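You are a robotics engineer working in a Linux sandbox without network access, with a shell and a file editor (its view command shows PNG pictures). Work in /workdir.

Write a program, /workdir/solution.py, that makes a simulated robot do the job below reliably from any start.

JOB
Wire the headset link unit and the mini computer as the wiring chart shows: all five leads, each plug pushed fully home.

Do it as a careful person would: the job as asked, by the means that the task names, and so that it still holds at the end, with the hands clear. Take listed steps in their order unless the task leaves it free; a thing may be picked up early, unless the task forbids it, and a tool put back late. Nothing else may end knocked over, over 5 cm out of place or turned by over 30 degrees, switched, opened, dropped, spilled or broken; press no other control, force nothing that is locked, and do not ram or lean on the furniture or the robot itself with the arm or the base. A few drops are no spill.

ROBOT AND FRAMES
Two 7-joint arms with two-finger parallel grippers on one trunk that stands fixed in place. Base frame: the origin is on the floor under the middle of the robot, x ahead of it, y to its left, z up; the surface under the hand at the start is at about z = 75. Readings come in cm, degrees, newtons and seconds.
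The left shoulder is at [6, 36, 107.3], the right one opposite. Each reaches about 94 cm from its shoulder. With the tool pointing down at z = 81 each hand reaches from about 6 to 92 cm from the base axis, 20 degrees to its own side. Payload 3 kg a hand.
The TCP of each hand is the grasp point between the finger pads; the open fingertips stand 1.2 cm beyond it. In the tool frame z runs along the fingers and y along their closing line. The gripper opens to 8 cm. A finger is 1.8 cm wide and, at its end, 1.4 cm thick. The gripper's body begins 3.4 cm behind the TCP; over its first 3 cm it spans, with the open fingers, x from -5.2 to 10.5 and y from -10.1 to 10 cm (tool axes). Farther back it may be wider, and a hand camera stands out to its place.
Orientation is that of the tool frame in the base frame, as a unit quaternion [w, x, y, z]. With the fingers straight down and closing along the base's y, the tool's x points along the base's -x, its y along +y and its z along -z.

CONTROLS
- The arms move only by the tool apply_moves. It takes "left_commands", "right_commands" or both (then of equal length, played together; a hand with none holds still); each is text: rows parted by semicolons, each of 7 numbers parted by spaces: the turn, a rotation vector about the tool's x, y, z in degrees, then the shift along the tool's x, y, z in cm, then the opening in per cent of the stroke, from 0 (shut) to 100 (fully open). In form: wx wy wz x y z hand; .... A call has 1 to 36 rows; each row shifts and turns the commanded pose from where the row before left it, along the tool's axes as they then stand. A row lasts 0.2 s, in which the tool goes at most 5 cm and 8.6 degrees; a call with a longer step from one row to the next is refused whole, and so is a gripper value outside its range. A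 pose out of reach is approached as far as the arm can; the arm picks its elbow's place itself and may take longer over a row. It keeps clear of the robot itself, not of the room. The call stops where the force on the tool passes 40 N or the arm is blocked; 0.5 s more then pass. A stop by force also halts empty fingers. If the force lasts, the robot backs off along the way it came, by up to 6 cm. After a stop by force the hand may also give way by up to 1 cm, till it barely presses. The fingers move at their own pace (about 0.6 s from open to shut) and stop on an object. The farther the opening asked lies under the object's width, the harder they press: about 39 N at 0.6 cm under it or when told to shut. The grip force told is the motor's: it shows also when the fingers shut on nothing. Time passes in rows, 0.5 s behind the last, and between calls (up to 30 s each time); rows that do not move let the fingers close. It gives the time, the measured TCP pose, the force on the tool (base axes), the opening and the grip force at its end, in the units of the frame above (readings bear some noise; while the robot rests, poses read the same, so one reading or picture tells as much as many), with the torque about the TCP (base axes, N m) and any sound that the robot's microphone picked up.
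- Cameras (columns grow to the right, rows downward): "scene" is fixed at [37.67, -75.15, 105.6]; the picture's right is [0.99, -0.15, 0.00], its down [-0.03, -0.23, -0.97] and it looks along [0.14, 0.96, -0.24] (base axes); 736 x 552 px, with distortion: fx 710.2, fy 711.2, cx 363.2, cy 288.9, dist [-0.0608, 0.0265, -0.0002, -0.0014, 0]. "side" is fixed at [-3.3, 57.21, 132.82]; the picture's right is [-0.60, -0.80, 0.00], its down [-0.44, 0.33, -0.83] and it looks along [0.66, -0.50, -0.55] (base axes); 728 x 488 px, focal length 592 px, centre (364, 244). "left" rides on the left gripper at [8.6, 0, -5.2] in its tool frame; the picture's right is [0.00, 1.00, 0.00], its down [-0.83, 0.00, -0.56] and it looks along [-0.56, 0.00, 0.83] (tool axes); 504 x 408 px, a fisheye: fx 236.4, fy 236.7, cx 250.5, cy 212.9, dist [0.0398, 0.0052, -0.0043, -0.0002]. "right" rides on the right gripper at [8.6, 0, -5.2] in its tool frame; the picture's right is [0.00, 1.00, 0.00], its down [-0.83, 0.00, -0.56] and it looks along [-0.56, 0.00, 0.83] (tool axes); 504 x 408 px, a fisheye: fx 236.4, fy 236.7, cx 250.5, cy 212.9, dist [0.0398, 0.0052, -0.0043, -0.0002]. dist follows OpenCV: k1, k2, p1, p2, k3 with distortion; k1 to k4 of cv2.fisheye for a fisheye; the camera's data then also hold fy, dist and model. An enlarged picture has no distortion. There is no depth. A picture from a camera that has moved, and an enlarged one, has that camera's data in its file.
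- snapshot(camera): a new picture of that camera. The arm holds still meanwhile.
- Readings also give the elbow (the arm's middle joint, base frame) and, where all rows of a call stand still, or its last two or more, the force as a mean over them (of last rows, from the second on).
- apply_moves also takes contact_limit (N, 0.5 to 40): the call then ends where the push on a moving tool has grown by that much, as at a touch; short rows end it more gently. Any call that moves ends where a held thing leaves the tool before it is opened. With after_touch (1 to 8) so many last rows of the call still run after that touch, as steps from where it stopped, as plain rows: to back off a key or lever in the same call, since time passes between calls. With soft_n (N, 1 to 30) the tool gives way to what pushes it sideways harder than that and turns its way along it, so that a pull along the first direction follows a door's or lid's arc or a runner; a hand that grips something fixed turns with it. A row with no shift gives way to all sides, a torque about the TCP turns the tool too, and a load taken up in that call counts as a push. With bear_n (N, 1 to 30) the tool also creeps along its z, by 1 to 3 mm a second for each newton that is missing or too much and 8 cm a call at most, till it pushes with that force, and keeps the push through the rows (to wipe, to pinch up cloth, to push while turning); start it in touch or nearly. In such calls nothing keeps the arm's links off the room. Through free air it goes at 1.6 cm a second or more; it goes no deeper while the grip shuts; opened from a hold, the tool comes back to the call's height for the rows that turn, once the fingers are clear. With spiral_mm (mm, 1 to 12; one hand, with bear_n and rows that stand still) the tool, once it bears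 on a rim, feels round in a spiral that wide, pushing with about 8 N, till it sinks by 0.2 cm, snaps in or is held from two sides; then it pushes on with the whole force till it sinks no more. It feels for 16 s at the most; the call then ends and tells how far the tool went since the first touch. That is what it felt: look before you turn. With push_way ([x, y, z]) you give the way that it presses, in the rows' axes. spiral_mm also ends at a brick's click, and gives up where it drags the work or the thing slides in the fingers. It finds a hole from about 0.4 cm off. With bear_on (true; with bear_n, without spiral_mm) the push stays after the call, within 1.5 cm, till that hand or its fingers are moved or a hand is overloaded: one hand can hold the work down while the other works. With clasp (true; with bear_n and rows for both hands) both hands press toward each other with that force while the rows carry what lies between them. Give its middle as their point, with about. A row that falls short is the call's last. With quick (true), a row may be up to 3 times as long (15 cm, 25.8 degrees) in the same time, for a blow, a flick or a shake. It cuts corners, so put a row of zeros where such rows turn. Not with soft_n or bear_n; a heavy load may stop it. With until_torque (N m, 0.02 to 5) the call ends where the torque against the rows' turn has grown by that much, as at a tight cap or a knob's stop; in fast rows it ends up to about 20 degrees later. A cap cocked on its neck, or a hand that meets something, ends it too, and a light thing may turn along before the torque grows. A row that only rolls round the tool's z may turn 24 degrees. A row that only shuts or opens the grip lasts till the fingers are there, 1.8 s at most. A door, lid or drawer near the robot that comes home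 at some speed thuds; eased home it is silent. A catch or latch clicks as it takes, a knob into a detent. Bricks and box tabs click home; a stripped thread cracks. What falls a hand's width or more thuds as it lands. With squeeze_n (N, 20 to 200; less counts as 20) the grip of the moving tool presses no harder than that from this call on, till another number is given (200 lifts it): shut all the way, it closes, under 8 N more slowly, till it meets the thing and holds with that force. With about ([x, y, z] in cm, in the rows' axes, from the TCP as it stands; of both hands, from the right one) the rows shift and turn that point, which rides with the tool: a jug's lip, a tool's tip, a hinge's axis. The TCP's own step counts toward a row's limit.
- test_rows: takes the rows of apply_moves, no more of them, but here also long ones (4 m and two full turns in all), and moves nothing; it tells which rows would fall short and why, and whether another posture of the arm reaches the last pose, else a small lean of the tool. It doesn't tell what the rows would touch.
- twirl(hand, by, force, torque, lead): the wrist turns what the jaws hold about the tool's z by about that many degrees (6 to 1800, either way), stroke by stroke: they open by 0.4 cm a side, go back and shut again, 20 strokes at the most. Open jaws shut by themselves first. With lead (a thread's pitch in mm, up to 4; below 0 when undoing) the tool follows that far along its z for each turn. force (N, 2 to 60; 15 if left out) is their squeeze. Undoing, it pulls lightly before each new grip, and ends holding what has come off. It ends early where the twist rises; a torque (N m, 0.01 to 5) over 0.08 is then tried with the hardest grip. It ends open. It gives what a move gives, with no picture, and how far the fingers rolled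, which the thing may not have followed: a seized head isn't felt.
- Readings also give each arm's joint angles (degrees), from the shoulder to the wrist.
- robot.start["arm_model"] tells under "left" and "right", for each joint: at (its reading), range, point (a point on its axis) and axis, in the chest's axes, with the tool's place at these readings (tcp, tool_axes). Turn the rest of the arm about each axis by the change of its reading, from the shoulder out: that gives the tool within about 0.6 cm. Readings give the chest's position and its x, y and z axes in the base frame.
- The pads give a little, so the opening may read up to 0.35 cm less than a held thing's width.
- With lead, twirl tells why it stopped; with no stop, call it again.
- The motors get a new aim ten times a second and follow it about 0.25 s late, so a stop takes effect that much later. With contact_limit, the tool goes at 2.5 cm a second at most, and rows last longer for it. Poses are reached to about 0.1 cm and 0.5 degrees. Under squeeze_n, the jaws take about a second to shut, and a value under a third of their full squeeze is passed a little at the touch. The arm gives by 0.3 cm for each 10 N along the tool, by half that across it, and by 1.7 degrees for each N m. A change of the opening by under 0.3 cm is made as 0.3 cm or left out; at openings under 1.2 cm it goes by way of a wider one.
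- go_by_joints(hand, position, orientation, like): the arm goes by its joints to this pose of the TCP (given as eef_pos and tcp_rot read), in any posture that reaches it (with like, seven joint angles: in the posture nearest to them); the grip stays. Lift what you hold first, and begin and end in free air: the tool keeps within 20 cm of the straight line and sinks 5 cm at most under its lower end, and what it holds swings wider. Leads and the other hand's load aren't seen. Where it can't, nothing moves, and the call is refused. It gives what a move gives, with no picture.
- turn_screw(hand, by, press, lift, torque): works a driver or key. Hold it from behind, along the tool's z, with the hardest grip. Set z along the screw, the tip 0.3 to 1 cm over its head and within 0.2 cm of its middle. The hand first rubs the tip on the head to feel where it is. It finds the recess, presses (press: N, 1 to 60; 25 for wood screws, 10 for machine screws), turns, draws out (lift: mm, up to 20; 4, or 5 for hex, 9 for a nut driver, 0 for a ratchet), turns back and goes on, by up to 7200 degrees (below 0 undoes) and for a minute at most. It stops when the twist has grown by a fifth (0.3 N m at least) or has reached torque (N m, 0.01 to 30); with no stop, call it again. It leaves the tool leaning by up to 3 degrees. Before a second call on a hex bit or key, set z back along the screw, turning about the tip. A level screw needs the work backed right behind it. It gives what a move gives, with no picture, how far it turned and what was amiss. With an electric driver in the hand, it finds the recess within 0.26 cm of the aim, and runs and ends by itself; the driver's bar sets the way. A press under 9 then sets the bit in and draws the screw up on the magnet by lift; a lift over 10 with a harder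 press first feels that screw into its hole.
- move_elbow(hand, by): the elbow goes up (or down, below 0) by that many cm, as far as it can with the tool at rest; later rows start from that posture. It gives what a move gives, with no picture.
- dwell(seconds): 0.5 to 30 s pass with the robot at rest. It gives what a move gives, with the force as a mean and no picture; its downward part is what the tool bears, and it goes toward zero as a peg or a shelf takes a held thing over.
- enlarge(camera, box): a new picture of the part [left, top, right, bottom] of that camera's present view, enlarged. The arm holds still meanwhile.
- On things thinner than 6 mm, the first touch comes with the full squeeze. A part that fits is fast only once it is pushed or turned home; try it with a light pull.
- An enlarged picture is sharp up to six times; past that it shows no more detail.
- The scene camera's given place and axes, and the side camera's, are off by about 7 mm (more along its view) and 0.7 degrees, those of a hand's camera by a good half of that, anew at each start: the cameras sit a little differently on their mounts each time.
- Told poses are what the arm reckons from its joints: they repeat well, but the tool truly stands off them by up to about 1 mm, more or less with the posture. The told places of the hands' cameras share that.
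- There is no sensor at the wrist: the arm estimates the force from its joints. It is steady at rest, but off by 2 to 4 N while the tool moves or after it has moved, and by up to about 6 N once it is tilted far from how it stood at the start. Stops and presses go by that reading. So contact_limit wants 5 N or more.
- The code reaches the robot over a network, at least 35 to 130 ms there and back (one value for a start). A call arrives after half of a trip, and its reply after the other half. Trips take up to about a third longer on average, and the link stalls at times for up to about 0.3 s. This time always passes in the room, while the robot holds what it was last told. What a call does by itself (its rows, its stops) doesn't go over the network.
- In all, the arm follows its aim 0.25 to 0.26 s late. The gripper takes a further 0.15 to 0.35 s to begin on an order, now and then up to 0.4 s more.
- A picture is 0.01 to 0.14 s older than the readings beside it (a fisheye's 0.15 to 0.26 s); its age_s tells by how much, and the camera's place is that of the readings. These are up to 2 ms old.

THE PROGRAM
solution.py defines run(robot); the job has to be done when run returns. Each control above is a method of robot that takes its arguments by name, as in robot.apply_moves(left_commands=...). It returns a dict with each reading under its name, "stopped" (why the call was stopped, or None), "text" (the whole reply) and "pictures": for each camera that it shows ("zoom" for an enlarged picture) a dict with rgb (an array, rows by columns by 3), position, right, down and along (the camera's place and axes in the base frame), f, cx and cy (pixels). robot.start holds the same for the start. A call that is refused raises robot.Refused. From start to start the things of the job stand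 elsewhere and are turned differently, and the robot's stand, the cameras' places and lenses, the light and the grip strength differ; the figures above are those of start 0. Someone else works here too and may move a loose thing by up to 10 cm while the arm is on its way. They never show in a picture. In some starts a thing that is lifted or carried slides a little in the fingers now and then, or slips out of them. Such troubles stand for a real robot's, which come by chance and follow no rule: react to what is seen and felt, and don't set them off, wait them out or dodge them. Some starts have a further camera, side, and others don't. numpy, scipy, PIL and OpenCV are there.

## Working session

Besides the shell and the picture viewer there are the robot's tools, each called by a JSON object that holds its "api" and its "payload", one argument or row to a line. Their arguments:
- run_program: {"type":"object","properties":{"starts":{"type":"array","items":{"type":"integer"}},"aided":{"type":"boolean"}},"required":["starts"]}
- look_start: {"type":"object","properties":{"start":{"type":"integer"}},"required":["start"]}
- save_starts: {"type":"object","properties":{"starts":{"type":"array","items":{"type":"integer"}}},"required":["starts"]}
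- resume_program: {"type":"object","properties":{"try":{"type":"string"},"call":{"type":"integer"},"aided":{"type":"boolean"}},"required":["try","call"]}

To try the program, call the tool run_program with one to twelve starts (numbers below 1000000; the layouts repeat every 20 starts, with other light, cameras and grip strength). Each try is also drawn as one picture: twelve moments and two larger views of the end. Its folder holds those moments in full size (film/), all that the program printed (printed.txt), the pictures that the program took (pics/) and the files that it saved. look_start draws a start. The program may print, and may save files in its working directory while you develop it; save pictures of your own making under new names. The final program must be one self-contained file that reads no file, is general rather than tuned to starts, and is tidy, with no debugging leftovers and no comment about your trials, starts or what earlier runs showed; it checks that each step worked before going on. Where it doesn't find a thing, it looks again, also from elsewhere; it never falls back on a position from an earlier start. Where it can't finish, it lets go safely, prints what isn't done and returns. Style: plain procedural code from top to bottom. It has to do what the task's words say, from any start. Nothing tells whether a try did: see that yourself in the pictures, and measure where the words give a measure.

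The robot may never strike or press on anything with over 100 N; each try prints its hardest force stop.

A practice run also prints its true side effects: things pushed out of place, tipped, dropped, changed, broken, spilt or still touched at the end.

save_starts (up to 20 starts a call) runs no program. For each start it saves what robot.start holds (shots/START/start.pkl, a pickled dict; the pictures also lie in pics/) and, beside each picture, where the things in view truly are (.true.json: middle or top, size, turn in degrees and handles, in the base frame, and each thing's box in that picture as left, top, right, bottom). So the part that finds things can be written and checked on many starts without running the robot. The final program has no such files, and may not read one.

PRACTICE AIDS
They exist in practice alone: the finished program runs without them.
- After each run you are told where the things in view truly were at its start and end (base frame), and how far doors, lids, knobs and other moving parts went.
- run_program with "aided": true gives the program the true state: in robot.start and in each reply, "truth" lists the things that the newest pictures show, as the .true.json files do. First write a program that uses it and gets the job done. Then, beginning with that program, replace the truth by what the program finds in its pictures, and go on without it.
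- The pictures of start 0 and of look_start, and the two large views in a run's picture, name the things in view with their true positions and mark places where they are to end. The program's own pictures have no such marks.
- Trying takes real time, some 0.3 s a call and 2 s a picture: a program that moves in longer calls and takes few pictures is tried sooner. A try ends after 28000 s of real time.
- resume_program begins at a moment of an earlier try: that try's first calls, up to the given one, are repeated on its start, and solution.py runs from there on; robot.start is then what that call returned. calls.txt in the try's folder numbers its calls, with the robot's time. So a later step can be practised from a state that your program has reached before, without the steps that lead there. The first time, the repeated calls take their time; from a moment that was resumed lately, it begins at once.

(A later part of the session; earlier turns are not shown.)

View /workdir/v/a.png

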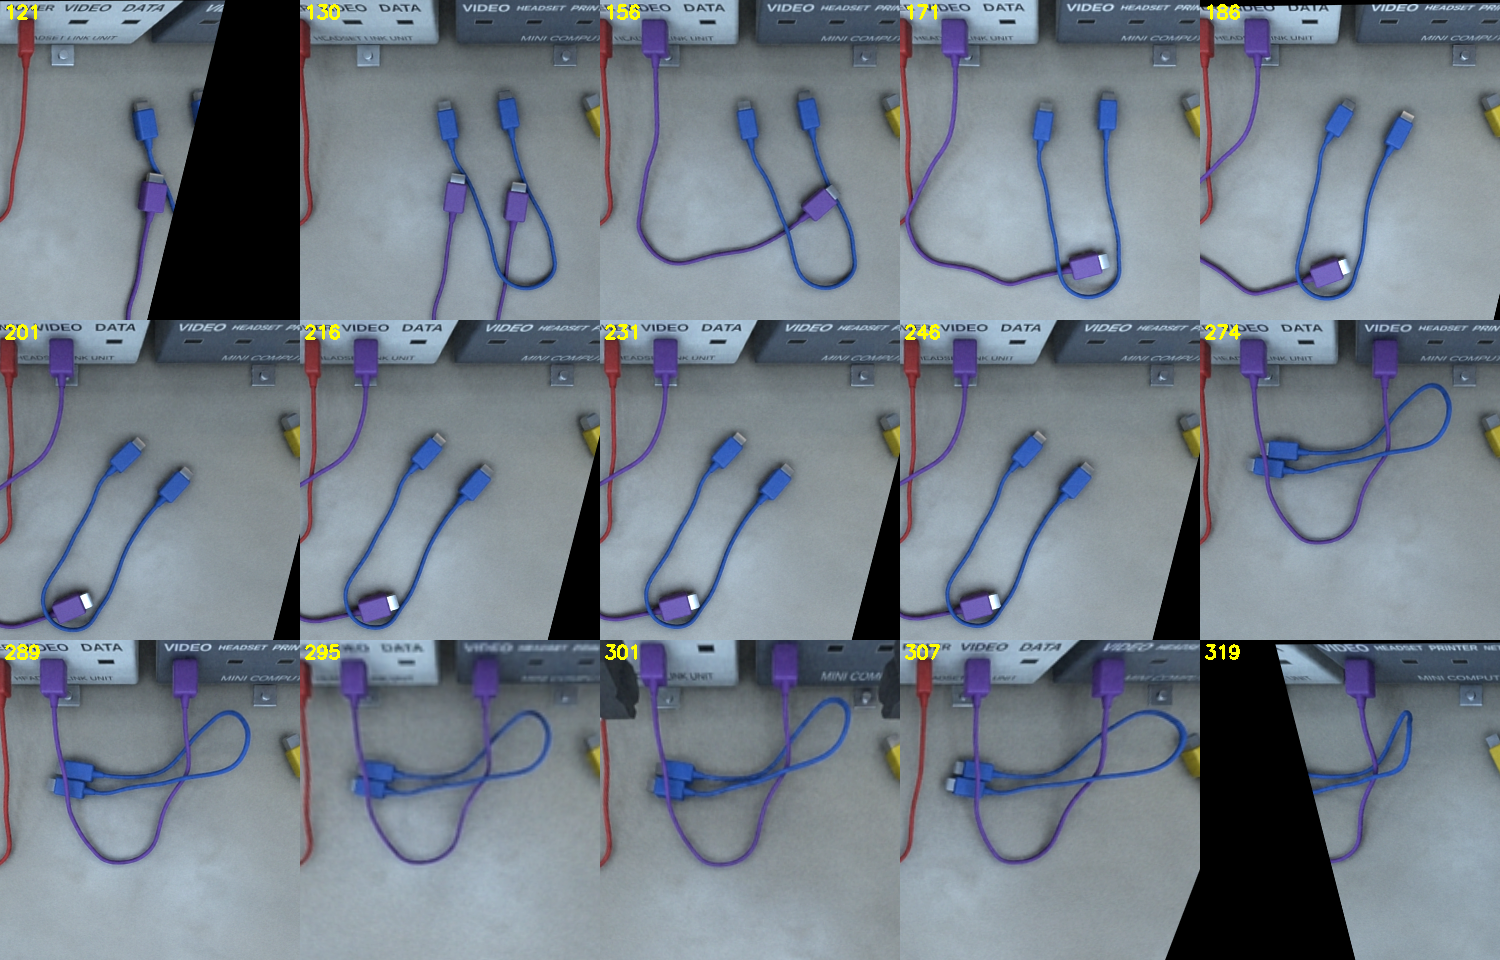

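```bash
cd /workdir && ls && wc -l src/*.py && cat mk.sh dev2.py && cat src/00_head.py src/10_motion.py
```

```text
__pycache__
arm.py
base.py
body.py
brief.sh
cal1.pkl
cal1.py
cal2.py
cal3.py
col.py
core.py
data.py
dev1.py
dev2.py
dev3.py
lg.sh
lib.py
mk.sh
mont.py
odd.sh
pics
runs
shots
showfit.py
solution.py
src
start0
sv.py
t_a.py
t_cal.py
t_h.py
t_h2.py
t_l.py
t_o.py
t_pad.py
t_row.py
t_s.py
t_t.py
t_v.py
t_y.py
v
   67 src/00_head.py
  140 src/10_motion.py
   67 src/20_camera.py
  149 src/30_row.py
  218 src/40_leads.py
  116 src/50_grasp.py
  290 src/60_work.py
 1047 total
#!/bin/bash
# mk.sh [dev tail]
cd /workdir; cat src/[0-9]*.py > core.py; if [ -n "$1" ]; then cat core.py $1 > solution.py; else cp core.py solution.py; fi; python3 -m py_compile solution.py


# ======== development logging
import pickle, time, traceback, os
np.set_printoptions(suppress=True, linewidth=220, precision=2)
_LIMIT = 900
_J = {}
def _log(*a):
    j = _J.get("job")
    t = j["reply"].get("time_s", 0) if j else 0
    line = "%6.1f #%d " % (t, _J.get("n", 0)) + " ".join(str(x) for x in a)
    open("log.txt", "a").write(line + "\n")
def _wrap(name, after, before=None):
    f = globals()[name]
    def g(*a, **k):
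        if a and isinstance(a[0], dict) and "robot" in a[0]: _J["job"] = a[0]
        if before: before(*a, **k)
        r = f(*a, **k)
        after(r, *a, **k)
        return r
    globals()[name] = g
class _Counting:
    def __init__(s, r): s.r = r; s.start = r.start; s.Refused = r.Refused
    def __getattr__(s, n):
        f = getattr(s.r, n)
        def g(**k):
            _J["n"] = _J.get("n", 0) + 1
            if _J["n"] > _LIMIT: raise RuntimeError("call limit")
            return f(**k)
        return g
def _strip(v): return {k: x for k, x in v.items() if k not in ("picture", "rgb", "marks", "tints", "shade")} | {"n": v.get("n")}
def _a_look(r, job, hand, pts): r["n"] = _J["n"]; _J.setdefault("views", []).append(r); _J["views"] = _J["views"][-3:]
_wrap("look", _a_look)
def _q(job, hand): return " ".join("%.0f" % a for a in job["reply"][hand + "_joint angles"])
def _a_rows(r, job, hand, poses, **o):
    rep = job["reply"]
    if not r: _log("STOP", hand, rep["stopped"] or [l for l in rep["text"].split("\n") if "out of reach" in l], read_pose(job, hand), "goal", poses[-1], "F", read_force(job, hand), _q(job, hand))
    if "heard" in rep["text"] and "snap" not in rep["text"]: _log("HEARD", [l for l in rep["text"].split("\n") if "heard" in l])
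    if "spiral_mm" in o: _log("  SPIRAL", [l for l in rep["text"].split("\n") if not l.startswith(("left_", "right_", "chest", "time"))], read_pose(job, hand) - poses[-1], read_force(job, hand))
_wrap("send_rows", _a_rows)
def _a_push(r, job, hand, d, idle): _J.setdefault("trace", []).append("%.2f:%.0f%s" % (r[1], r[0], "*" if "snap" in job["reply"]["text"] else ""))
_wrap("push_ahead", _a_push)
def _a_ease(r, job, hand): _log("  push", " ".join(_J.pop("trace", [])), "F", read_force(job, hand).round(0), _q(job, hand))
_wrap("ease_off", _a_ease)
def _a_survey(r, job, hand, *a):
    _log("survey", hand, np.array(a), " ".join("%s%d+%d" % (k[0], len(r["sitting"][k]), len(r["loose"][k])) for k in WIRING if plugs_of(r, k)))
    pickle.dump({"scene": {**r, "cables": r["cables"].astype(np.float32), "marks": r["marks"].astype(np.uint8)}, "views": [_strip(v) for v in _J["views"]], "grey": job["grey"][hand], "args": a}, open("survey%03d.pkl" % _J["n"], "wb"))
_wrap("survey", _a_survey)
_wrap("calibrate", lambda r, job, hand: _log("calibrate", hand, r, job["frame"][hand][0], job["mount"][hand]))
_wrap("set_posture", lambda r, job, hand: _log("posture", hand, _q(job, hand)))
_wrap("note_progress", lambda r, job, scene, lead: _log(" state", lead, "in", np.array([p[0] + 1.5 for p in scene["sitting"][lead].values()]), *[p.round(1) for p in scene["loose"][lead]], "todo", [s for _, s in r]))
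_wrap("choose_grasp", lambda r, job, hand, scene, lead, seen, socket: _log(" plan", socket, r and (r["pose"].round(1), round(r["opening"], 1), round(r["score"], 2), bool(r["clean"]))))
_wrap("in_reach", lambda r, job, hand, poses: r or _log("  UNREACHABLE", poses[1].round(0)))
_wrap("plan_pinch", lambda r, *a: _log(" PINCH", r))
_wrap("take", lambda r, job, hand, pose, w: _log("  take", r, read_pose(job, hand)[:3] - pose[:3], job["reply"][hand + "_grip_width"], w, _q(job, hand)))
def _dump_fit(view, lead, guess, r):
    pickle.dump({"view": _strip(view), "lead": lead, "guess": guess, "fit": r, "grey": _J["job"]["grey"]}, open("fit%03d.pkl" % _J["n"], "wb"))
def _a_fit(r, views, lead, guess, spread, outlines=None):
    if len(views) == 1 and outlines is None and spread[0] < 1:
        _log("  near", r[0] - guess, "support %.2f" % r[1]); _dump_fit(views[0], lead, guess, r)
_wrap("fit_plug", _a_fit)
def _a_held(r, view, lead, guess): _log("  held", None if r is None else r - guess); _dump_fit(view, lead, guess, (guess if r is None else r, 0))
_wrap("fit_held_plug", _a_held)
_wrap("sight_plug_and_socket", lambda r, job, hand, lead, socket, held: _log("  socket", socket, (r[1] - socket_place(socket))[1:], "width", job["reply"][hand + "_grip_width"]))
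_wrap("plug_in", lambda r, job, hand, lead, socket, held: _log(" plug_in", socket, r))
_wrap("best_order", lambda r, job, leads: len(leads) > 1 and _log("order", r, "%.0f" % sum(cover(job, a, b) for a, b in itertools.combinations(r, 2))))
_run = run
def run(robot):
    t0 = time.time()
    try:
        _run(_Counting(robot))
    except Exception:
        _log(traceback.format_exc()); print(traceback.format_exc()[-600:])
    _log("END real", round(time.time() - t0))
"""Wire the headset link unit and the mini computer as the wiring chart shows.

Lengths are in cm, angles in degrees, forces in newtons. Once the row of devices is found, all work is done in the
row's frame: x = 0 on the device fronts (the leads lie at x < 0), y along the row to the left, z = 0 on the table.
A pose is [x, y, z, yaw, tilt, roll]; with a positive tilt the fingers point forward and down.
"""
import itertools

import cv2
import numpy as np
from scipy.optimize import least_squares
from scipy.spatial.transform import Rotation

# The devices from left to right: right edge, left edge, height, colour.
DEVICES = {
    "supply": (26.8, 35.2, 7.5, (45, 48, 55)),
    "link": (10.3, 24.7, 7.5, (150, 165, 175)),
    "computer": (-13.9, 8.3, 8.0, (62, 72, 86)),
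    "switch": (-25.8, -15.8, 7.5, (35, 58, 100)),
    "speaker": (-34.9, -27.7, 13.0, (38, 40, 44)),
}
DEVICE_DEPTH = 8.0
TABLE_COLOUR = (105, 112, 114)

# The sockets from left to right: place along the row, width and height of the opening (no height: round).
SOCKETS = {
    "supply OUT": (31.0, 0.65, None),
    "link POWER": (22.1, 0.65, None),
    "link VIDEO": (17.5, 1.52, 0.56),
    "link DATA": (12.9, 1.32, 0.56),
    "computer VIDEO": (6.0, 1.52, 0.56),
    "computer HEADSET": (1.6, 1.32, 0.56),
    "computer PRINTER": (-2.8, 1.32, 0.56),
    "computer NETWORK": (-7.2, 1.29, 0.89),
    "computer SOUND": (-11.6, 0.44, None),
    "switch DESK": (-18.5, 1.29, 0.89),
    "switch UPLINK": (-23.1, 1.29, 0.89),
    "speaker IN": (-31.3, 0.44, None),
}
SOCKET_HEIGHT = 4.2

# The wiring chart: each lead's left and right socket.
WIRING = {
    "red": ("supply OUT", "link POWER"),
    "purple": ("link VIDEO", "computer VIDEO"),
    "blue": ("link DATA", "computer HEADSET"),
    "yellow": ("computer NETWORK", "switch DESK"),
    "green": ("computer SOUND", "speaker IN"),
}

# The leads' colours (hue, saturation) and their plugs' sizes (length, width and height of the body, length of the pin).
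COLOURS = {"red": (-2, 0.31), "purple": (-101, 0.2), "blue": (-138, 0.34), "yellow": (51, 0.25), "green": (143, 0.2)}
BODIES = {"red": (3.0, 1.3, 1.3), "purple": (3.0, 2.1, 1.2), "blue": (3.0, 1.8, 1.1), "yellow": (3.0, 1.6, 1.4),
          "green": (3.0, 1.2, 1.2)}
PINS = {"red": 1.0, "purple": 0.9, "blue": 0.9, "yellow": 1.3, "green": 1.4}
MARKS = {lead: number + 1 for number, lead in enumerate(COLOURS)}
ROUNDING = 0.22

FINGERS_DOWN = np.diag([-1.0, 1.0, -1.0])
CAMERA_PLACE = np.array([8.6, 0.0, -5.2])
SIDES = {"left": 1.0, "right": -1.0}
SHOULDERS = {"left": np.array([6.0, 36.0]), "right": np.array([6.0, -36.0])}
POSTURE = [-60, -42, 72, 136, 40, 68, -12]
AHEAD, LEFT, UP = np.eye(3)
CELL = 0.02
VOXEL = 0.2


# ---------------------------------------------------------------- moving

def turn(yaw, pitch=0.0, roll=0.0):
    """Axes of a thing whose x is swung left by yaw and raised by pitch."""
    return Rotation.from_euler("ZYX", [yaw, -pitch, roll], degrees=True).as_matrix()


def angles_of(axes):
    yaw, pitch, roll = Rotation.from_matrix(axes).as_euler("ZYX", degrees=True)
    return np.array([yaw, -pitch, roll])


def tool_axes(pose):
    return turn(*pose[3:]) @ FINGERS_DOWN


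def shifted(pose, x=0.0, y=0.0, z=0.0):
    return np.asarray(pose, float) + [x, y, z, 0, 0, 0]


def backed_off(pose, distance):
    """The pose drawn back along the fingers."""
    return shifted(pose, *(-distance * tool_axes(pose)[:, 2]))


def read_pose(job, hand):
    origin, axes = job["frame"][hand]
    w, x, y, z = job["reply"][hand + "_tcp_rot"]
    tool = axes.T @ Rotation.from_quat([x, y, z, w]).as_matrix()
    return np.r_[axes.T @ (job["reply"][hand + "_eef_pos"] - origin), angles_of(tool @ FINGERS_DOWN)]


def read_force(job, hand):
    return job["frame"][hand][1].T @ job["reply"][hand + "_wrist_force"]


def set_frame(job, hand, origin, yaw):
    """From now on this hand reckons in the given frame."""
    old_origin, old_axes = job["frame"][hand]
    aim, axes = job["aim"][hand], turn(yaw)
    job["aim"][hand] = np.r_[axes.T @ (old_origin + old_axes @ aim[:3] - origin),
                             angles_of(axes.T @ old_axes @ turn(*aim[3:]))]
    job["frame"][hand] = (np.array(origin, float), axes)


def rows_through(job, hand, poses):
    """The commands that lead the hand through the poses, a row for each."""
    rows = []
    for before, pose in zip([job["aim"][hand]] + poses, poses):
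        axes = tool_axes(before)
        spin = Rotation.from_matrix(axes.T @ tool_axes(pose)).as_rotvec(degrees=True)
        numbers = [*spin, *(axes.T @ (pose[:3] - before[:3])), job["opening"][hand] / 8.0 * 100]
        rows.append(" ".join("%.4f" % number for number in numbers))
    return {hand + "_commands": "; ".join(rows)}


def in_reach(job, hand, poses):
    return "every row is in reach" in job["robot"].test_rows(**rows_through(job, hand, poses))["text"]


def send_rows(job, hand, poses, **options):
    """One call of rows. False if it was stopped or fell short; the hand's aim is then where it stands."""
    reply = job["reply"] = job["robot"].apply_moves(**rows_through(job, hand, poses), **options)
    job["snapped"] = job["snapped"] or "snap" in reply["text"]
    arrived = not reply["stopped"] and "out of reach" not in reply["text"]
    job["aim"][hand] = poses[-1] if arrived else read_pose(job, hand)
    return arrived


def move(job, hand, *waypoints, step=4.5, rest=0, **options):
    """Go through the waypoints on straight lines and stand for `rest` rows. False if the move was stopped."""
    poses, before = [], job["aim"][hand]
    for waypoint in waypoints:
        change = np.asarray(waypoint, float) - before
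        count = int(np.ceil(max(np.linalg.norm(change[:3]) / step, np.abs(change[3:]).sum() / 8.0, 1)))
        poses += [before + change * (k + 1) / count for k in range(count)]
        before = poses[-1]
    poses += [before] * rest
    return all(send_rows(job, hand, poses[k:k + 36], **options) for k in range(0, len(poses), 36))


def set_opening(job, hand, opening):
    job["opening"][hand] = opening
    move(job, hand, job["aim"][hand])
    return job["reply"][hand + "_grip_width"]


def viewing_pose(camera_place, yaw, tilt):
    """The pose that brings the hand's camera to a place."""
    pose = np.array([0, 0, 0, yaw, tilt, 0], float)
    return shifted(pose, *(camera_place - tool_axes(pose) @ CAMERA_PLACE))


def rise(job, hand):
    """Lift the empty hand beyond any cable's reach. If one is caught on the fingers, slacken it and twist out of it."""
    start = job["aim"][hand]
    if start[2] < 8:
        move(job, hand, backed_off(start, 1.5), backed_off(start, (8.5 - start[2]) / np.cos(np.radians(start[4]))), step=2)
    job["opening"][hand] = 8.0
    for twist in (35, -35, 70, -70, 0):
        pose = job["aim"][hand]
        if pose[2] > 21.5 or move(job, hand, shifted(pose, x=min(-9 - pose[0], 0), z=22 - pose[2]), step=0.5, contact_limit=10):
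            return
        slack = shifted(job["aim"][hand], z=min(max(12 - job["aim"][hand][2], -4), 0))
        move(job, hand, slack, [*slack[:3], twist, 0, 0], step=1.0)


def set_posture(job, hand):
    """High over the table, swing the elbow inward: that keeps the wrist bent and far from its joints' ends."""
    pose = np.array([-20, SIDES[hand] * 22, 32, 0, 0, 0.0])
    rise(job, hand)
    move(job, hand, shifted(job["aim"][hand], z=max(pose[2] - job["aim"][hand][2], 0)))
    origin, axes = job["frame"][hand]
    x, y, z, w = Rotation.from_matrix(axes @ tool_axes(pose)).as_quat()
    job["reply"] = job["robot"].go_by_joints(hand=hand, position=list(origin + axes @ pose[:3]), orientation=[w, x, y, z],
                                             like=POSTURE)
    job["aim"][hand] = pose


def posture_is_good(job, hand):
    tool, elbow = (np.array(job["reply"][hand + name][:2]) - SHOULDERS[hand] for name in ("_eef_pos", "_elbow"))
    swing = SIDES[hand] * (tool[1] * elbow[0] - tool[0] * elbow[1]) / np.linalg.norm(tool)
    angles = job["reply"][hand + "_joint angles"]
    return (swing > 12 or angles[3] < 100) and abs(angles[4]) < 125 and angles[5] > 10


def travel(job, hand, pose):
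    """Bring the empty hand through free air to a pose, and let it come to rest there."""
    if not move(job, hand, pose, rest=3):
        set_posture(job, hand)
        move(job, hand, pose, rest=3)


def park(job, hand):
    aside = np.array([-18, SIDES[hand] * 38, 30, 0, 0, 0.0])
    if np.abs(job["aim"][hand] - aside).max() > 1:
        rise(job, hand)
        travel(job, hand, aside)
```

```bash
cd /workdir && cat src/20_camera.py src/30_row.py
```

```text
# ---------------------------------------------------------------- pictures

def make_view(picture, frame, mount):
    """A picture with its camera put into a frame and corrected by the error of the camera's mount."""
    origin, frame_axes = frame
    axes = np.array([picture["right"], picture["down"], picture["along"]], float).T
    place = np.asarray(picture["position"], float) + axes @ mount[:3]
    axes = axes @ Rotation.from_rotvec(mount[3:], degrees=True).as_matrix()
    return {"picture": picture, "rgb": picture["rgb"], "place": frame_axes.T @ (place - origin),
            "axes": frame_axes.T @ axes, "centre": np.array([picture["cx"], picture["cy"]], float),
            "focal": np.array([picture["f"], picture.get("fy", picture["f"])], float),
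            "fisheye": picture["dist"] if picture.get("model") == "fisheye" else None}


def project(view, points):
    local = (np.asarray(points, float) - view["place"]) @ view["axes"]
    if view["fisheye"] is None:
        return view["centre"] + view["focal"] * local[..., :2] / np.maximum(local[..., 2:], 1e-3)
    radius = np.linalg.norm(local[..., :2], axis=-1, keepdims=True) + 1e-9
    angle = np.arctan2(radius, local[..., 2:])
    bent = angle * (1 + sum(k * angle ** (2 * n + 2) for n, k in enumerate(view["fisheye"])))
    return view["centre"] + view["focal"] * local[..., :2] / radius * bent


def sight_lines(view, pixels):
    """Directions of an enlarged picture's pixels."""
    flat = (pixels - view["centre"]) / view["focal"]
    lines = np.concatenate([flat, np.ones_like(flat[..., :1])], -1) @ view["axes"].T
    return lines / np.linalg.norm(lines, axis=-1, keepdims=True)


def sample(image, pixels, outside=0.0):
    """The image's values at a grid (rows by columns by 2) of pixel places."""
    return cv2.remap(image, np.ascontiguousarray(pixels, np.float32), None, cv2.INTER_LINEAR,
                     borderMode=cv2.BORDER_CONSTANT, borderValue=(outside,) * 4)


def plane_grid(corner, across, down, width, height, cell):
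    a, b = np.meshgrid(np.arange(round(width / cell)) * cell, np.arange(round(height / cell)) * cell)
    return np.asarray(corner, float) + a[..., None] * across + b[..., None] * down


def snapshot(job, hand):
    picture = job["robot"].snapshot(camera=hand)["pictures"][hand]
    return make_view(picture, job["frame"][hand], job["mount"][hand])


def look(job, hand, points):
    """An enlarged picture, from the resting hand's camera, of the part of its view that holds the points."""
    lens = job["robot"].start["pictures"][hand]
    pose = read_pose(job, hand)
    tool = tool_axes(pose)
    view = make_view(lens, job["frame"][hand], job["mount"][hand])
    view["place"], view["axes"] = pose[:3] + tool @ CAMERA_PLACE, tool @ job["camera axes"][hand]
    pixels = project(view, points)
    size = np.array(lens["rgb"].shape[1::-1])
    half = np.clip(np.ptp(pixels, axis=0).max() / 2, 42, size.min() / 2)
    middle = np.clip((pixels.min(0) + pixels.max(0)) / 2, half, size - half)
    box = [int(round(edge)) for edge in (*(middle - half), *(middle + half))]
    picture = job["robot"].enlarge(camera=hand, box=box)["pictures"]["zoom"]
    return make_view(picture, job["frame"][hand], job["mount"][hand])


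def around(point, radius):
    return np.asarray(point, float) + radius * np.vstack([np.eye(3), -np.eye(3)])


# ---------------------------------------------------------------- the row of devices

def row_pattern():
    """Points on the devices and on the table round them, with their colours."""
    points, colours = [], []
    for right, left, height, colour in DEVICES.values():
        for y in np.arange(right + 0.6, left - 0.5, 1.2):
            points += [(x, y, height) for x in (0.6, 3.0, 5.0, DEVICE_DEPTH - 1.0)]
            points += [(0, y, z) for z in (0.6, 2.8, height - 0.6)]
            points += [(x, y, 0) for x in (-0.7, -1.5, -3.0, -5.0)]
            colours += [colour] * 7 + [TABLE_COLOUR] * 4
    return np.array(points, float), np.array(colours, float)


def find_row(views, table):
    """Rough place (x, y in the base frame) of the row's origin in wide views, and how well the row fits there."""
    points, colours = row_pattern()
    wanted = np.log(colours)
    wanted = wanted - 0.5 * wanted.mean(1, keepdims=True)
    best, score = np.array([65.0, 0.0]), -1.0
    for reach, pitch in ((25.0, 1.25), (1.5, 0.25)):
        offsets = np.arange(-reach, reach + 0.01, pitch)
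        places = np.array([(best[0] + dx, best[1] + dy, table) for dx in offsets for dy in offsets])
        scores = np.zeros(len(places))
        for view in views:
            seen = sample(view["rgb"], project(view, places[:, None] + points)).astype(float)
            weight = (seen.sum(2, keepdims=True) > 25) + 1e-6
            seen = np.log(seen + 5)
            seen = seen - 0.5 * seen.mean(2, keepdims=True)
            a = seen - (seen * weight).sum(1, keepdims=True) / weight.sum(1, keepdims=True)
            b = wanted - (wanted * weight).sum(1, keepdims=True) / weight.sum(1, keepdims=True)
            fit = (a * b * weight).sum((1, 2)) / np.sqrt((a * a * weight).sum((1, 2)) * (b * b * weight).sum((1, 2)) + 1e-9)
            scores += fit * np.sqrt(weight.mean((1, 2))) / len(views)
        best, score = places[scores.argmax(), :2], scores.max()
    return best, score


def socket_place(name):
    return np.array([0.0, SOCKETS[name][0], SOCKET_HEIGHT])


def template_grid(half_width, half_height):
    return np.meshgrid(*(np.arange(-int(half / CELL), int(half / CELL) + 1) * CELL for half in (half_width, half_height)))


def match_template(view, template, middle, across, down, reach):
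    """How well a flat template matches at each shift of up to `reach` from `middle`; None if that is out of view."""
    height, width = np.array(template.shape) * CELL + 2 * reach
    corner = middle - across * (width - CELL) / 2 - down * (height - CELL) / 2
    pixels = project(view, plane_grid(corner, across, down, width, height, CELL))
    if pixels.min() < 0 or (pixels > np.array(view["rgb"].shape[1::-1]) - 1).any():
        return None
    template = cv2.GaussianBlur(template.astype(np.float32), (0, 0), 0.04 / CELL)
    return cv2.matchTemplate(sample(view["rgb"].astype(np.float32).mean(2), pixels), template, cv2.TM_CCOEFF_NORMED)


def best_shift(match, least):
    """The shift (across, down) of a match's peak; None if the peak is weak or on the border."""
    r, c = np.unravel_index(match.argmax(), match.shape)
    if match[r, c] < least or min(r, c) == 0 or max(r, c) == len(match) - 1:
        return None
    fine = [(p[0] - p[2]) / (2 * (p[0] - 2 * p[1] + p[2]) - 1e-9) for p in (match[r, c - 1:c + 2], match[r - 1:r + 2, c])]
    return (np.array([c, r]) + fine - (len(match) - 1) / 2) * CELL


def match_socket(view, name, middle, reach):
    """Match a socket as it looks from straight ahead: a black opening in a light rim on its device's front."""
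    _, width, height = SOCKETS[name]
    a, b = template_grid(width / 2 + 0.3, (height or width) / 2 + 0.3)
    outside = np.hypot(a, b) - width / 2 if height is None else np.maximum(abs(a) - width / 2, abs(b) - height / 2)
    front = (np.mean(DEVICES[name.split()[0]][3]) - 25) / 95
    template = np.clip(outside / CELL + 0.5, 0, 1) + (front - 1) * np.clip((outside - 0.09) / CELL + 0.5, 0, 1)
    return match_template(view, template, middle, LEFT, UP, reach)


def find_socket(view, name, middle, reach):
    """Where on the devices' front a socket is seen, or None."""
    match = match_socket(view, name, middle, reach)
    shift = None if match is None else best_shift(match, 0.72)
    return None if shift is None else middle + [0, *shift]


def sight_sockets(view, reach):
    """Sightings (picture, frame, true place, pixel) of the sockets. They first vote on a common shift."""
    matches = [match_socket(view, name, socket_place(name), reach) for name in SOCKETS]
    near = np.ones((int(0.25 / CELL),) * 2)
    votes = [cv2.dilate(np.maximum(match, 0) ** 3, near) + 0.1 * match for match in matches if match is not None]
    shift = best_shift(sum(votes), 0.5) if votes else None
    if shift is None:
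        return []
    seen = {name: find_socket(view, name, socket_place(name) + [0, *shift], 0.26) for name in SOCKETS}
    return [(view["picture"], None, socket_place(name), project(view, seen[name])) for name in SOCKETS if seen[name] is not None]


def sight_pads(job, hand):
    """Sightings of the two fingertips, at the corner where the black pad meets the white finger."""
    pose = read_pose(job, hand)
    tool = tool_axes(pose)
    view = look(job, hand, around(pose[:3], job["opening"][hand] / 2 + 2.4))
    a, b = template_grid(0.6, 0.5)
    template = np.where((a > 0.45) | (b > 0), 0.45, a > 0)
    sightings = []
    for outward in (tool[:, 1], -tool[:, 1]):
        corner = pose[:3] + tool @ [0.9, 0, 0.95] + outward * (job["reply"][hand + "_grip_width"] / 2 + 0.96)
        match = match_template(view, template, corner, outward, tool[:, 2], 0.7)
        shift = None if match is None else best_shift(match, 0.8)
        if shift is not None:
            pixel = project(view, corner + shift[0] * outward + shift[1] * tool[:, 2])
            sightings.append((view["picture"], job["frame"][hand], corner, pixel))
    return sightings


def fit_row(job, hand, sightings):
    """Fit the row's frame and the camera's mount to the sightings. Gives the typical miss in cm."""
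    def misses(values):
        out = []
        for picture, frame, place, pixel in sightings:
            view = make_view(picture, frame or (values[:3], turn(values[3])), values[4:])
            out += list((project(view, place) - pixel) / view["focal"] * np.linalg.norm(place - view["place"]) / 0.015)
        return np.r_[out, values[4:7] / [0.25, 0.25, 0.6], values[7:] / 0.3, values[3] / 2.0]

    origin, axes = job["frame"][hand]
    fit = least_squares(misses, np.r_[origin, angles_of(axes)[0], job["mount"][hand]], loss="soft_l1")
    set_frame(job, hand, fit.x[:3], fit.x[3])
    job["mount"][hand] = fit.x[4:]
    return np.median(np.abs(fit.fun[:-7])) * 0.015


def calibrate(job, hand):
    """Look at this hand's half of the sockets from several sides and at its fingers. That fixes row and camera."""
    side = SIDES[hand]
    stations = [(25, 0, 22), (14, 25, 22), (17, 0, 38), (19, -25, 22), (6, 0, 22), (12, 0, 0),
                (20, 10, 35), (10, -10, 35), (26, 0, 35)]
    sockets, pads, good_views = [], [], 0
    job["opening"][hand] = 5.0
    for y, yaw, tilt in stations:
        target = np.array([0, side * y, SOCKET_HEIGHT])
        travel(job, hand, viewing_pose(target - 21 * turn(side * yaw, tilt - 66)[:, 0], side * yaw, tilt))
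        found = sight_sockets(look(job, hand, around(target, 11)), 0.5 if len(sockets) > 5 else 1.5)
        sockets += found
        good_views += len(found) >= 2
        if good_views >= 5 and len(pads) < 2:
            travel(job, hand, [-14, side * y, 20, 0, -20, 0])
            pads = sight_pads(job, hand)
        if sockets and fit_row(job, hand, sockets + pads) < 0.03 and len(pads) == 2:
            return True
    return False
```

```bash
cd /workdir && cat src/40_leads.py
```

```text
# ---------------------------------------------------------------- seeing the leads

def table_colour(views):
    """The table's colour in this camera: the grey against which the leads' hues are told."""
    points = plane_grid([-28, -36, 0], AHEAD, LEFT, 24, 72, 1.0)
    seen = np.concatenate([sample(view["rgb"], project(view, points)).reshape(-1, 3) for view in views])
    return np.median(seen[seen.sum(1) > 0], axis=0)


def mark_leads(view, grey, blur=0.8, dark=0.15):
    """Add to a view the mark of the lead that each pixel shows, 0 for none. Under `dark` colours count for less."""
    red, green, blue = np.moveaxis(cv2.GaussianBlur(view["rgb"].astype(np.float32), (0, 0), blur) / grey, 2, 0)
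    chroma = (red - (green + blue) / 2 + 0.866j * (green - blue)) / (red + green + blue + dark)
    hues, saturations = np.array(list(COLOURS.values())).T
    relative = chroma[..., None] * np.exp(-1j * np.radians(hues)) / saturations
    likeness = relative.real - abs(relative.imag)
    view["marks"] = np.where(likeness.max(2) > 0.48, likeness.argmax(2) + 1, 0).astype(np.uint8)
    view["tints"], view["shade"] = relative.real.astype(np.float32), np.log(red + green + blue + 0.15).astype(np.float32)
    return view


def marks_at(view, points):
    """The marks that the points show in a view, -1 outside of it."""
    columns, rows = np.round(project(view, points)).astype(int).T
    height, width = view["marks"].shape
    inside = (rows >= 0) & (rows < height) & (columns >= 0) & (columns < width)
    return np.where(inside, view["marks"][rows.clip(0, height - 1), columns.clip(0, width - 1)].astype(int), -1)


def carve(views, low, high):
    """The points of a box that show a lead in every view that holds them, and their marks."""
    points = np.stack(np.meshgrid(*(np.arange(a, b, VOXEL) for a, b in zip(low, high))), -1).reshape(-1, 3)
    for view in views:
        points = points[marks_at(view, points) != 0]
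    seen = np.array([marks_at(view, points) for view in views])
    votes = np.array([(seen == mark).sum(0) for mark in MARKS.values()])
    sure = votes.max(0) >= 2
    return points[sure], votes.argmax(0)[sure] + 1


def outline_distance(view, lead, pose, pixels):
    """How far, in cm at the plug, the pixels lie outside the outline of a plug's body."""
    corners = project(view, pose[:3] + CORNERS * (np.array(BODIES[lead]) / 2 - ROUNDING) @ turn(*pose[3:]).T) @ [1, 1j]
    edges = np.array([corners[a] - corners[a ^ bit] for a in range(8) for bit in (1, 2, 4)])
    normals = np.r_[1j * edges / (abs(edges) + 1e-9), np.exp(2j * np.pi * np.arange(16) / 16)].conj()
    beyond = ((pixels @ [1, 1j])[:, None] * normals).real - (corners[:, None] * normals).real.max(0)
    return beyond.max(1) * ((pose[:3] - view["place"]) @ view["axes"][:, 2]) / view["focal"][0] - ROUNDING


def lead_outline(view, lead, gap=2, least_width=1):
    """The pixels on the edge of a lead, with its gaps filled and its narrow parts left out, but not next to another lead."""
    own = (view["marks"] == MARKS[lead]).astype(np.uint8)
    others = cv2.dilate(((view["marks"] > 0) & (own == 0)).astype(np.uint8), np.ones((5, 5)))
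    own = cv2.morphologyEx(own, cv2.MORPH_CLOSE, np.ones((int(gap) // 2 * 2 + 1,) * 2))
    own = cv2.morphologyEx(own, cv2.MORPH_OPEN, np.ones((1, int(least_width) // 2 * 2 + 1)))
    edge = cv2.morphologyEx(own, cv2.MORPH_GRADIENT, cv2.getStructuringElement(cv2.MORPH_CROSS, (3, 3)))
    return np.argwhere((edge > 0) & (others == 0))[:, ::-1].astype(float)


def fit_plug(views, lead, guess, spread, outlines=None):
    """The pose near the guess at which a plug's body fits the views, and the share of its outline that is seen there."""
    outlines = outlines or [lead_outline(view, lead) for view in views]

    def misses(pose, chosen, scale):
        distances = np.concatenate([outline_distance(view, lead, pose, pixels) for view, pixels in zip(views, chosen)])
        softened = np.sign(distances) * np.sqrt(np.log1p((distances / scale) ** 2))
        return np.r_[softened * np.sqrt(60 * len(views) / (len(distances) + 1)), (pose - guess) / spread]

    pose = np.array(guess, float)
    for reach, scale in ((0.6, 0.2), (0.3, 0.08), (0.15, 0.04), (0.08, None)):
        chosen = [pixels[abs(outline_distance(view, lead, pose, pixels)) < reach] for view, pixels in zip(views, outlines)]
        if scale:
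            chosen = [pixels[::len(pixels) // 200 + 1] for pixels in chosen]
            pose = least_squares(misses, pose, args=(chosen, scale), x_scale=[1, 1, 1, 30, 30, 30], ftol=1e-4).x
    bearings = [np.angle((pixels - project(view, pose[:3])) @ [1, 1j], deg=True) for view, pixels in zip(views, chosen)]
    return pose, np.mean([len(set(bearing // 15)) / 24 for bearing in bearings])


def top_edge(view, lead, pose):
    """Pixels on the far edge of a plug's top. The top mirrors the devices, so the edge may be only a faint step."""
    axes, (length, width, height) = turn(*pose[3:]), BODIES[lead]
    corner = pose[:3] + axes @ [length / 2 - ROUNDING, 0.3 - width / 2, height / 2 - 0.5]
    strip = project(view, plane_grid(corner, axes[:, 1], axes[:, 2], width - 0.6, 1.0, 0.01))
    tint, shade = (cv2.GaussianBlur(sample(image, strip).mean(1), (0, 0), 2.0).ravel()
                   for image in (np.ascontiguousarray(view["tints"][..., MARKS[lead] - 1]), view["shade"]))
    steps = np.maximum(-np.gradient(tint), 0) + abs(np.gradient(shade))
    offsets = np.arange(len(steps)) * 0.01 - 0.5
    camera = (view["place"] - pose[:3]) @ axes
    foreshortened = (length - 2 * ROUNDING) * (camera[2] - height / 2) / (-camera[0] - length / 2)
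    peaks = (steps >= np.roll(steps, 1)) & (steps >= np.roll(steps, -1)) & (offsets > -max(foreshortened - 0.15, 0.1))
    return strip[np.argmax(peaks * np.minimum(steps, 0.03) * np.exp(-(offsets / 0.25) ** 2))]


def fit_held_plug(view, lead, guess):
    """The pose of a plug that is seen from behind, by the lower part of its back and by its top; None if it is gone."""
    pose, (length, width, height) = guess, BODIES[lead]
    scale = view["focal"][0] / (np.linalg.norm(guess[:3] - view["place"]) - length / 2)
    pixels = lead_outline(view, lead, 0.2 * scale, 0.9 * scale)
    for _ in range(2):
        lower = pixels[pixels[:, 1] < project(view, pose[:3] + turn(*pose[3:]) @ [-length / 2, 0, 0.25])[1]]
        pose, _ = fit_plug([view], lead, pose, [0.12, 0.1, 0.4, 0.5, 0.2, 1], [lower])
    edge = top_edge(view, lead, pose)
    pose, support = fit_plug([view], lead, pose, [0.05, 0.1, 0.4, 0.5, 5, 1], [np.vstack([lower, edge, edge])])
    back = pose[:3] + (CORNERS * [0, width / 2 - 0.3, height / 2 - 0.25] - AHEAD * length / 2) @ turn(*pose[3:]).T
    return pose if support > 0.4 and np.mean(marks_at(view, back) == MARKS[lead]) > 0.45 else None


def plug_kernel(lead, yaw):
    """Seen from above: a filled body with room round it and a cable behind it."""
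    x, y = np.meshgrid(*[np.arange(-16, 17) * VOXEL] * 2, indexing="ij")
    along, across, _ = np.moveaxis(np.dstack([x, y, 0 * x]) @ turn(yaw), 2, 0)
    outside = np.maximum(abs(along) - BODIES[lead][0] / 2, abs(across) - BODIES[lead][1] / 2)
    cable = (along < -1.6) & (along > -3.0) & (abs(across) < 0.25)
    room = (outside > 0.15) & (outside < 0.7) & ((along > 0) | (abs(across) > 0.5))
    return sum(weight * part / part.sum() for weight, part in ((1.0, outside < -0.1), (0.2, cable), (-0.5, room)))


def views_of(views, place):
    return [view for view in views if (marks_at(view, around(place, 1.5)) >= 0).all()]


def find_sitting_plug(views, lead, socket, points):
    """The pose of the lead's plug if it sits in the socket, else None."""
    guess = np.r_[socket_place(socket) - AHEAD * (BODIES[lead][0] / 2 + 0.1), 0, 0, 0]
    if (np.linalg.norm(points - guess[:3], axis=1) < 0.6).sum() < 50 or len(views_of(views, guess[:3])) < 2:
        return None
    pose, support = fit_plug(views_of(views, guess[:3]), lead, guess, [0.5, 0.03, 0.02, 0.5, 0.2, 0.5])
    return pose if support > 0.4 else None


def find_loose_plugs(views, lead, points, count):
    """The poses of up to `count` plugs, given the points of their lead."""
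    plugs = []
    for _ in range(4):
        if len(plugs) == count or len(points) < 100:
            break
        low = points.min(0)[:2] - 1
        cells = np.round((points[:, :2] - low) / VOXEL).astype(int)
        footprint = np.zeros(cells.max(0) + 6, np.float32)
        footprint[tuple(cells.T)] = 1
        yaws = np.arange(-180, 180, 10)
        scores = np.array([cv2.filter2D(footprint, -1, plug_kernel(lead, yaw), borderType=cv2.BORDER_CONSTANT) for yaw in yaws])
        k, *cell = np.unravel_index(scores.argmax(), scores.shape)
        if scores.max() < 0.55:
            break
        place = low + np.array(cell) * VOXEL
        height = max(np.median(points[np.linalg.norm(points[:, :2] - place, axis=1) < 0.8, 2]) - 0.4, 0.6)
        holding = views_of(views, [*place, height]) or views
        fits = [fit_plug(holding, lead, np.array([*place, height, yaws[k], 0, roll]), [1, 1, 1, 20, 15, 15]) for roll in (0, 90)]
        pose, support = fits[int(fits[1][1] > fits[0][1] + 0.08)]
        if support > 0.55 and len(holding) > 1:
            plugs.append(pose)
        points = points[~is_plug(holding, lead, pose, points) & (np.linalg.norm(points[:, :2] - place, axis=1) > 0.8)]
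    return plugs


def is_plug(views, lead, pose, points):
    """Which points lie within the plug's outline in every view that holds them."""
    inside = np.linalg.norm(points - pose[:3], axis=1) < 8
    for view in views:
        near = points[inside]
        inside[inside] = (outline_distance(view, lead, pose, project(view, near)) < 0.18) | (marks_at(view, near) < 0)
    return inside


def read_scene(views, low, high):
    """The plugs in sockets, the loose plugs and the cables' points in a box."""
    points, marks = carve(views, low, high)
    blue_switch = (marks == MARKS["blue"]) & (points[:, 0] > -4) & (points[:, 1] < DEVICES["switch"][1] + 2)
    points, marks = points[~blue_switch], marks[~blue_switch]
    scene = {"sitting": {}, "loose": {}, "plugs": []}
    for lead, mark in MARKS.items():
        sitting = {socket: find_sitting_plug(views, lead, socket, points[marks == mark]) for socket in WIRING[lead]}
        sitting = {socket: pose for socket, pose in sitting.items() if pose is not None}
        free = marks == mark
        for pose in sitting.values():
            free &= ~is_plug(views, lead, pose, points) & (np.linalg.norm(points - pose[:3] - AHEAD, axis=1) > 1.8)
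        scene["sitting"][lead], scene["loose"][lead] = sitting, find_loose_plugs(views, lead, points[free], 2 - len(sitting))
        scene["plugs"] += [(lead, pose) for pose in (*sitting.values(), *scene["loose"][lead])]
    cable = points[:, 0] < -0.6
    for lead, pose in scene["plugs"]:
        cable &= ~(is_plug(views, lead, pose, points) & (marks == MARKS[lead]))
    return {**scene, "cables": points[cable], "marks": marks[cable]}


def plugs_of(scene, lead):
    return [pose for name, pose in scene["plugs"] if name == lead]


def survey(job, hand, right, left, back=0.0):
    """Look down from three places on the table between two y."""
    middle, views = (right + left) / 2, []
    if not posture_is_good(job, hand):
        set_posture(job, hand)
    for x, y in ((-22 - back, middle + 8 * SIDES[hand]), (-13 - back, middle), (-22 - back, middle - 8 * SIDES[hand])):
        travel(job, hand, viewing_pose(np.array([x, y, 27]), 0, np.degrees(np.arctan2(-x - back, 22)) - 48))
        views.append(look(job, hand, [[a, b, z] for a, z in ((-32 - back, 0), (-back, 5)) for b in (right, left)]))
    if hand not in job["grey"]:
        job["grey"][hand] = table_colour(views)
    scene = read_scene([mark_leads(view, job["grey"][hand]) for view in views], [-34 - back, right, 0.1], [-0.1, left, 7])
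    job["last seen"].update({lead: plugs_of(scene, lead) for lead in WIRING if len(plugs_of(scene, lead)) == 2})
    return scene


def survey_lead(job, hand, lead):
    """Survey the place where a lead was last seen, and farther round if a plug is not there."""
    ys = [pose[1] for pose in job["last seen"].get(lead, [])] or [socket_place(name)[1] for name in WIRING[lead]]
    best = None
    for right, left, back in ((-9, 9, 0), (-18, 18, 0), (-15, 15, 9), (0, 32, 0), (-32, 0, 0)):
        limits = np.clip([min(ys) + right, max(ys) + left], SIDES[hand] * 12 - 40, SIDES[hand] * 12 + 40)
        scene = survey(job, hand, *limits, back)
        if best is None or len(plugs_of(scene, lead)) > len(plugs_of(best, lead)):
            best = scene
        if len(plugs_of(best, lead)) == 2:
            break
    return best
```

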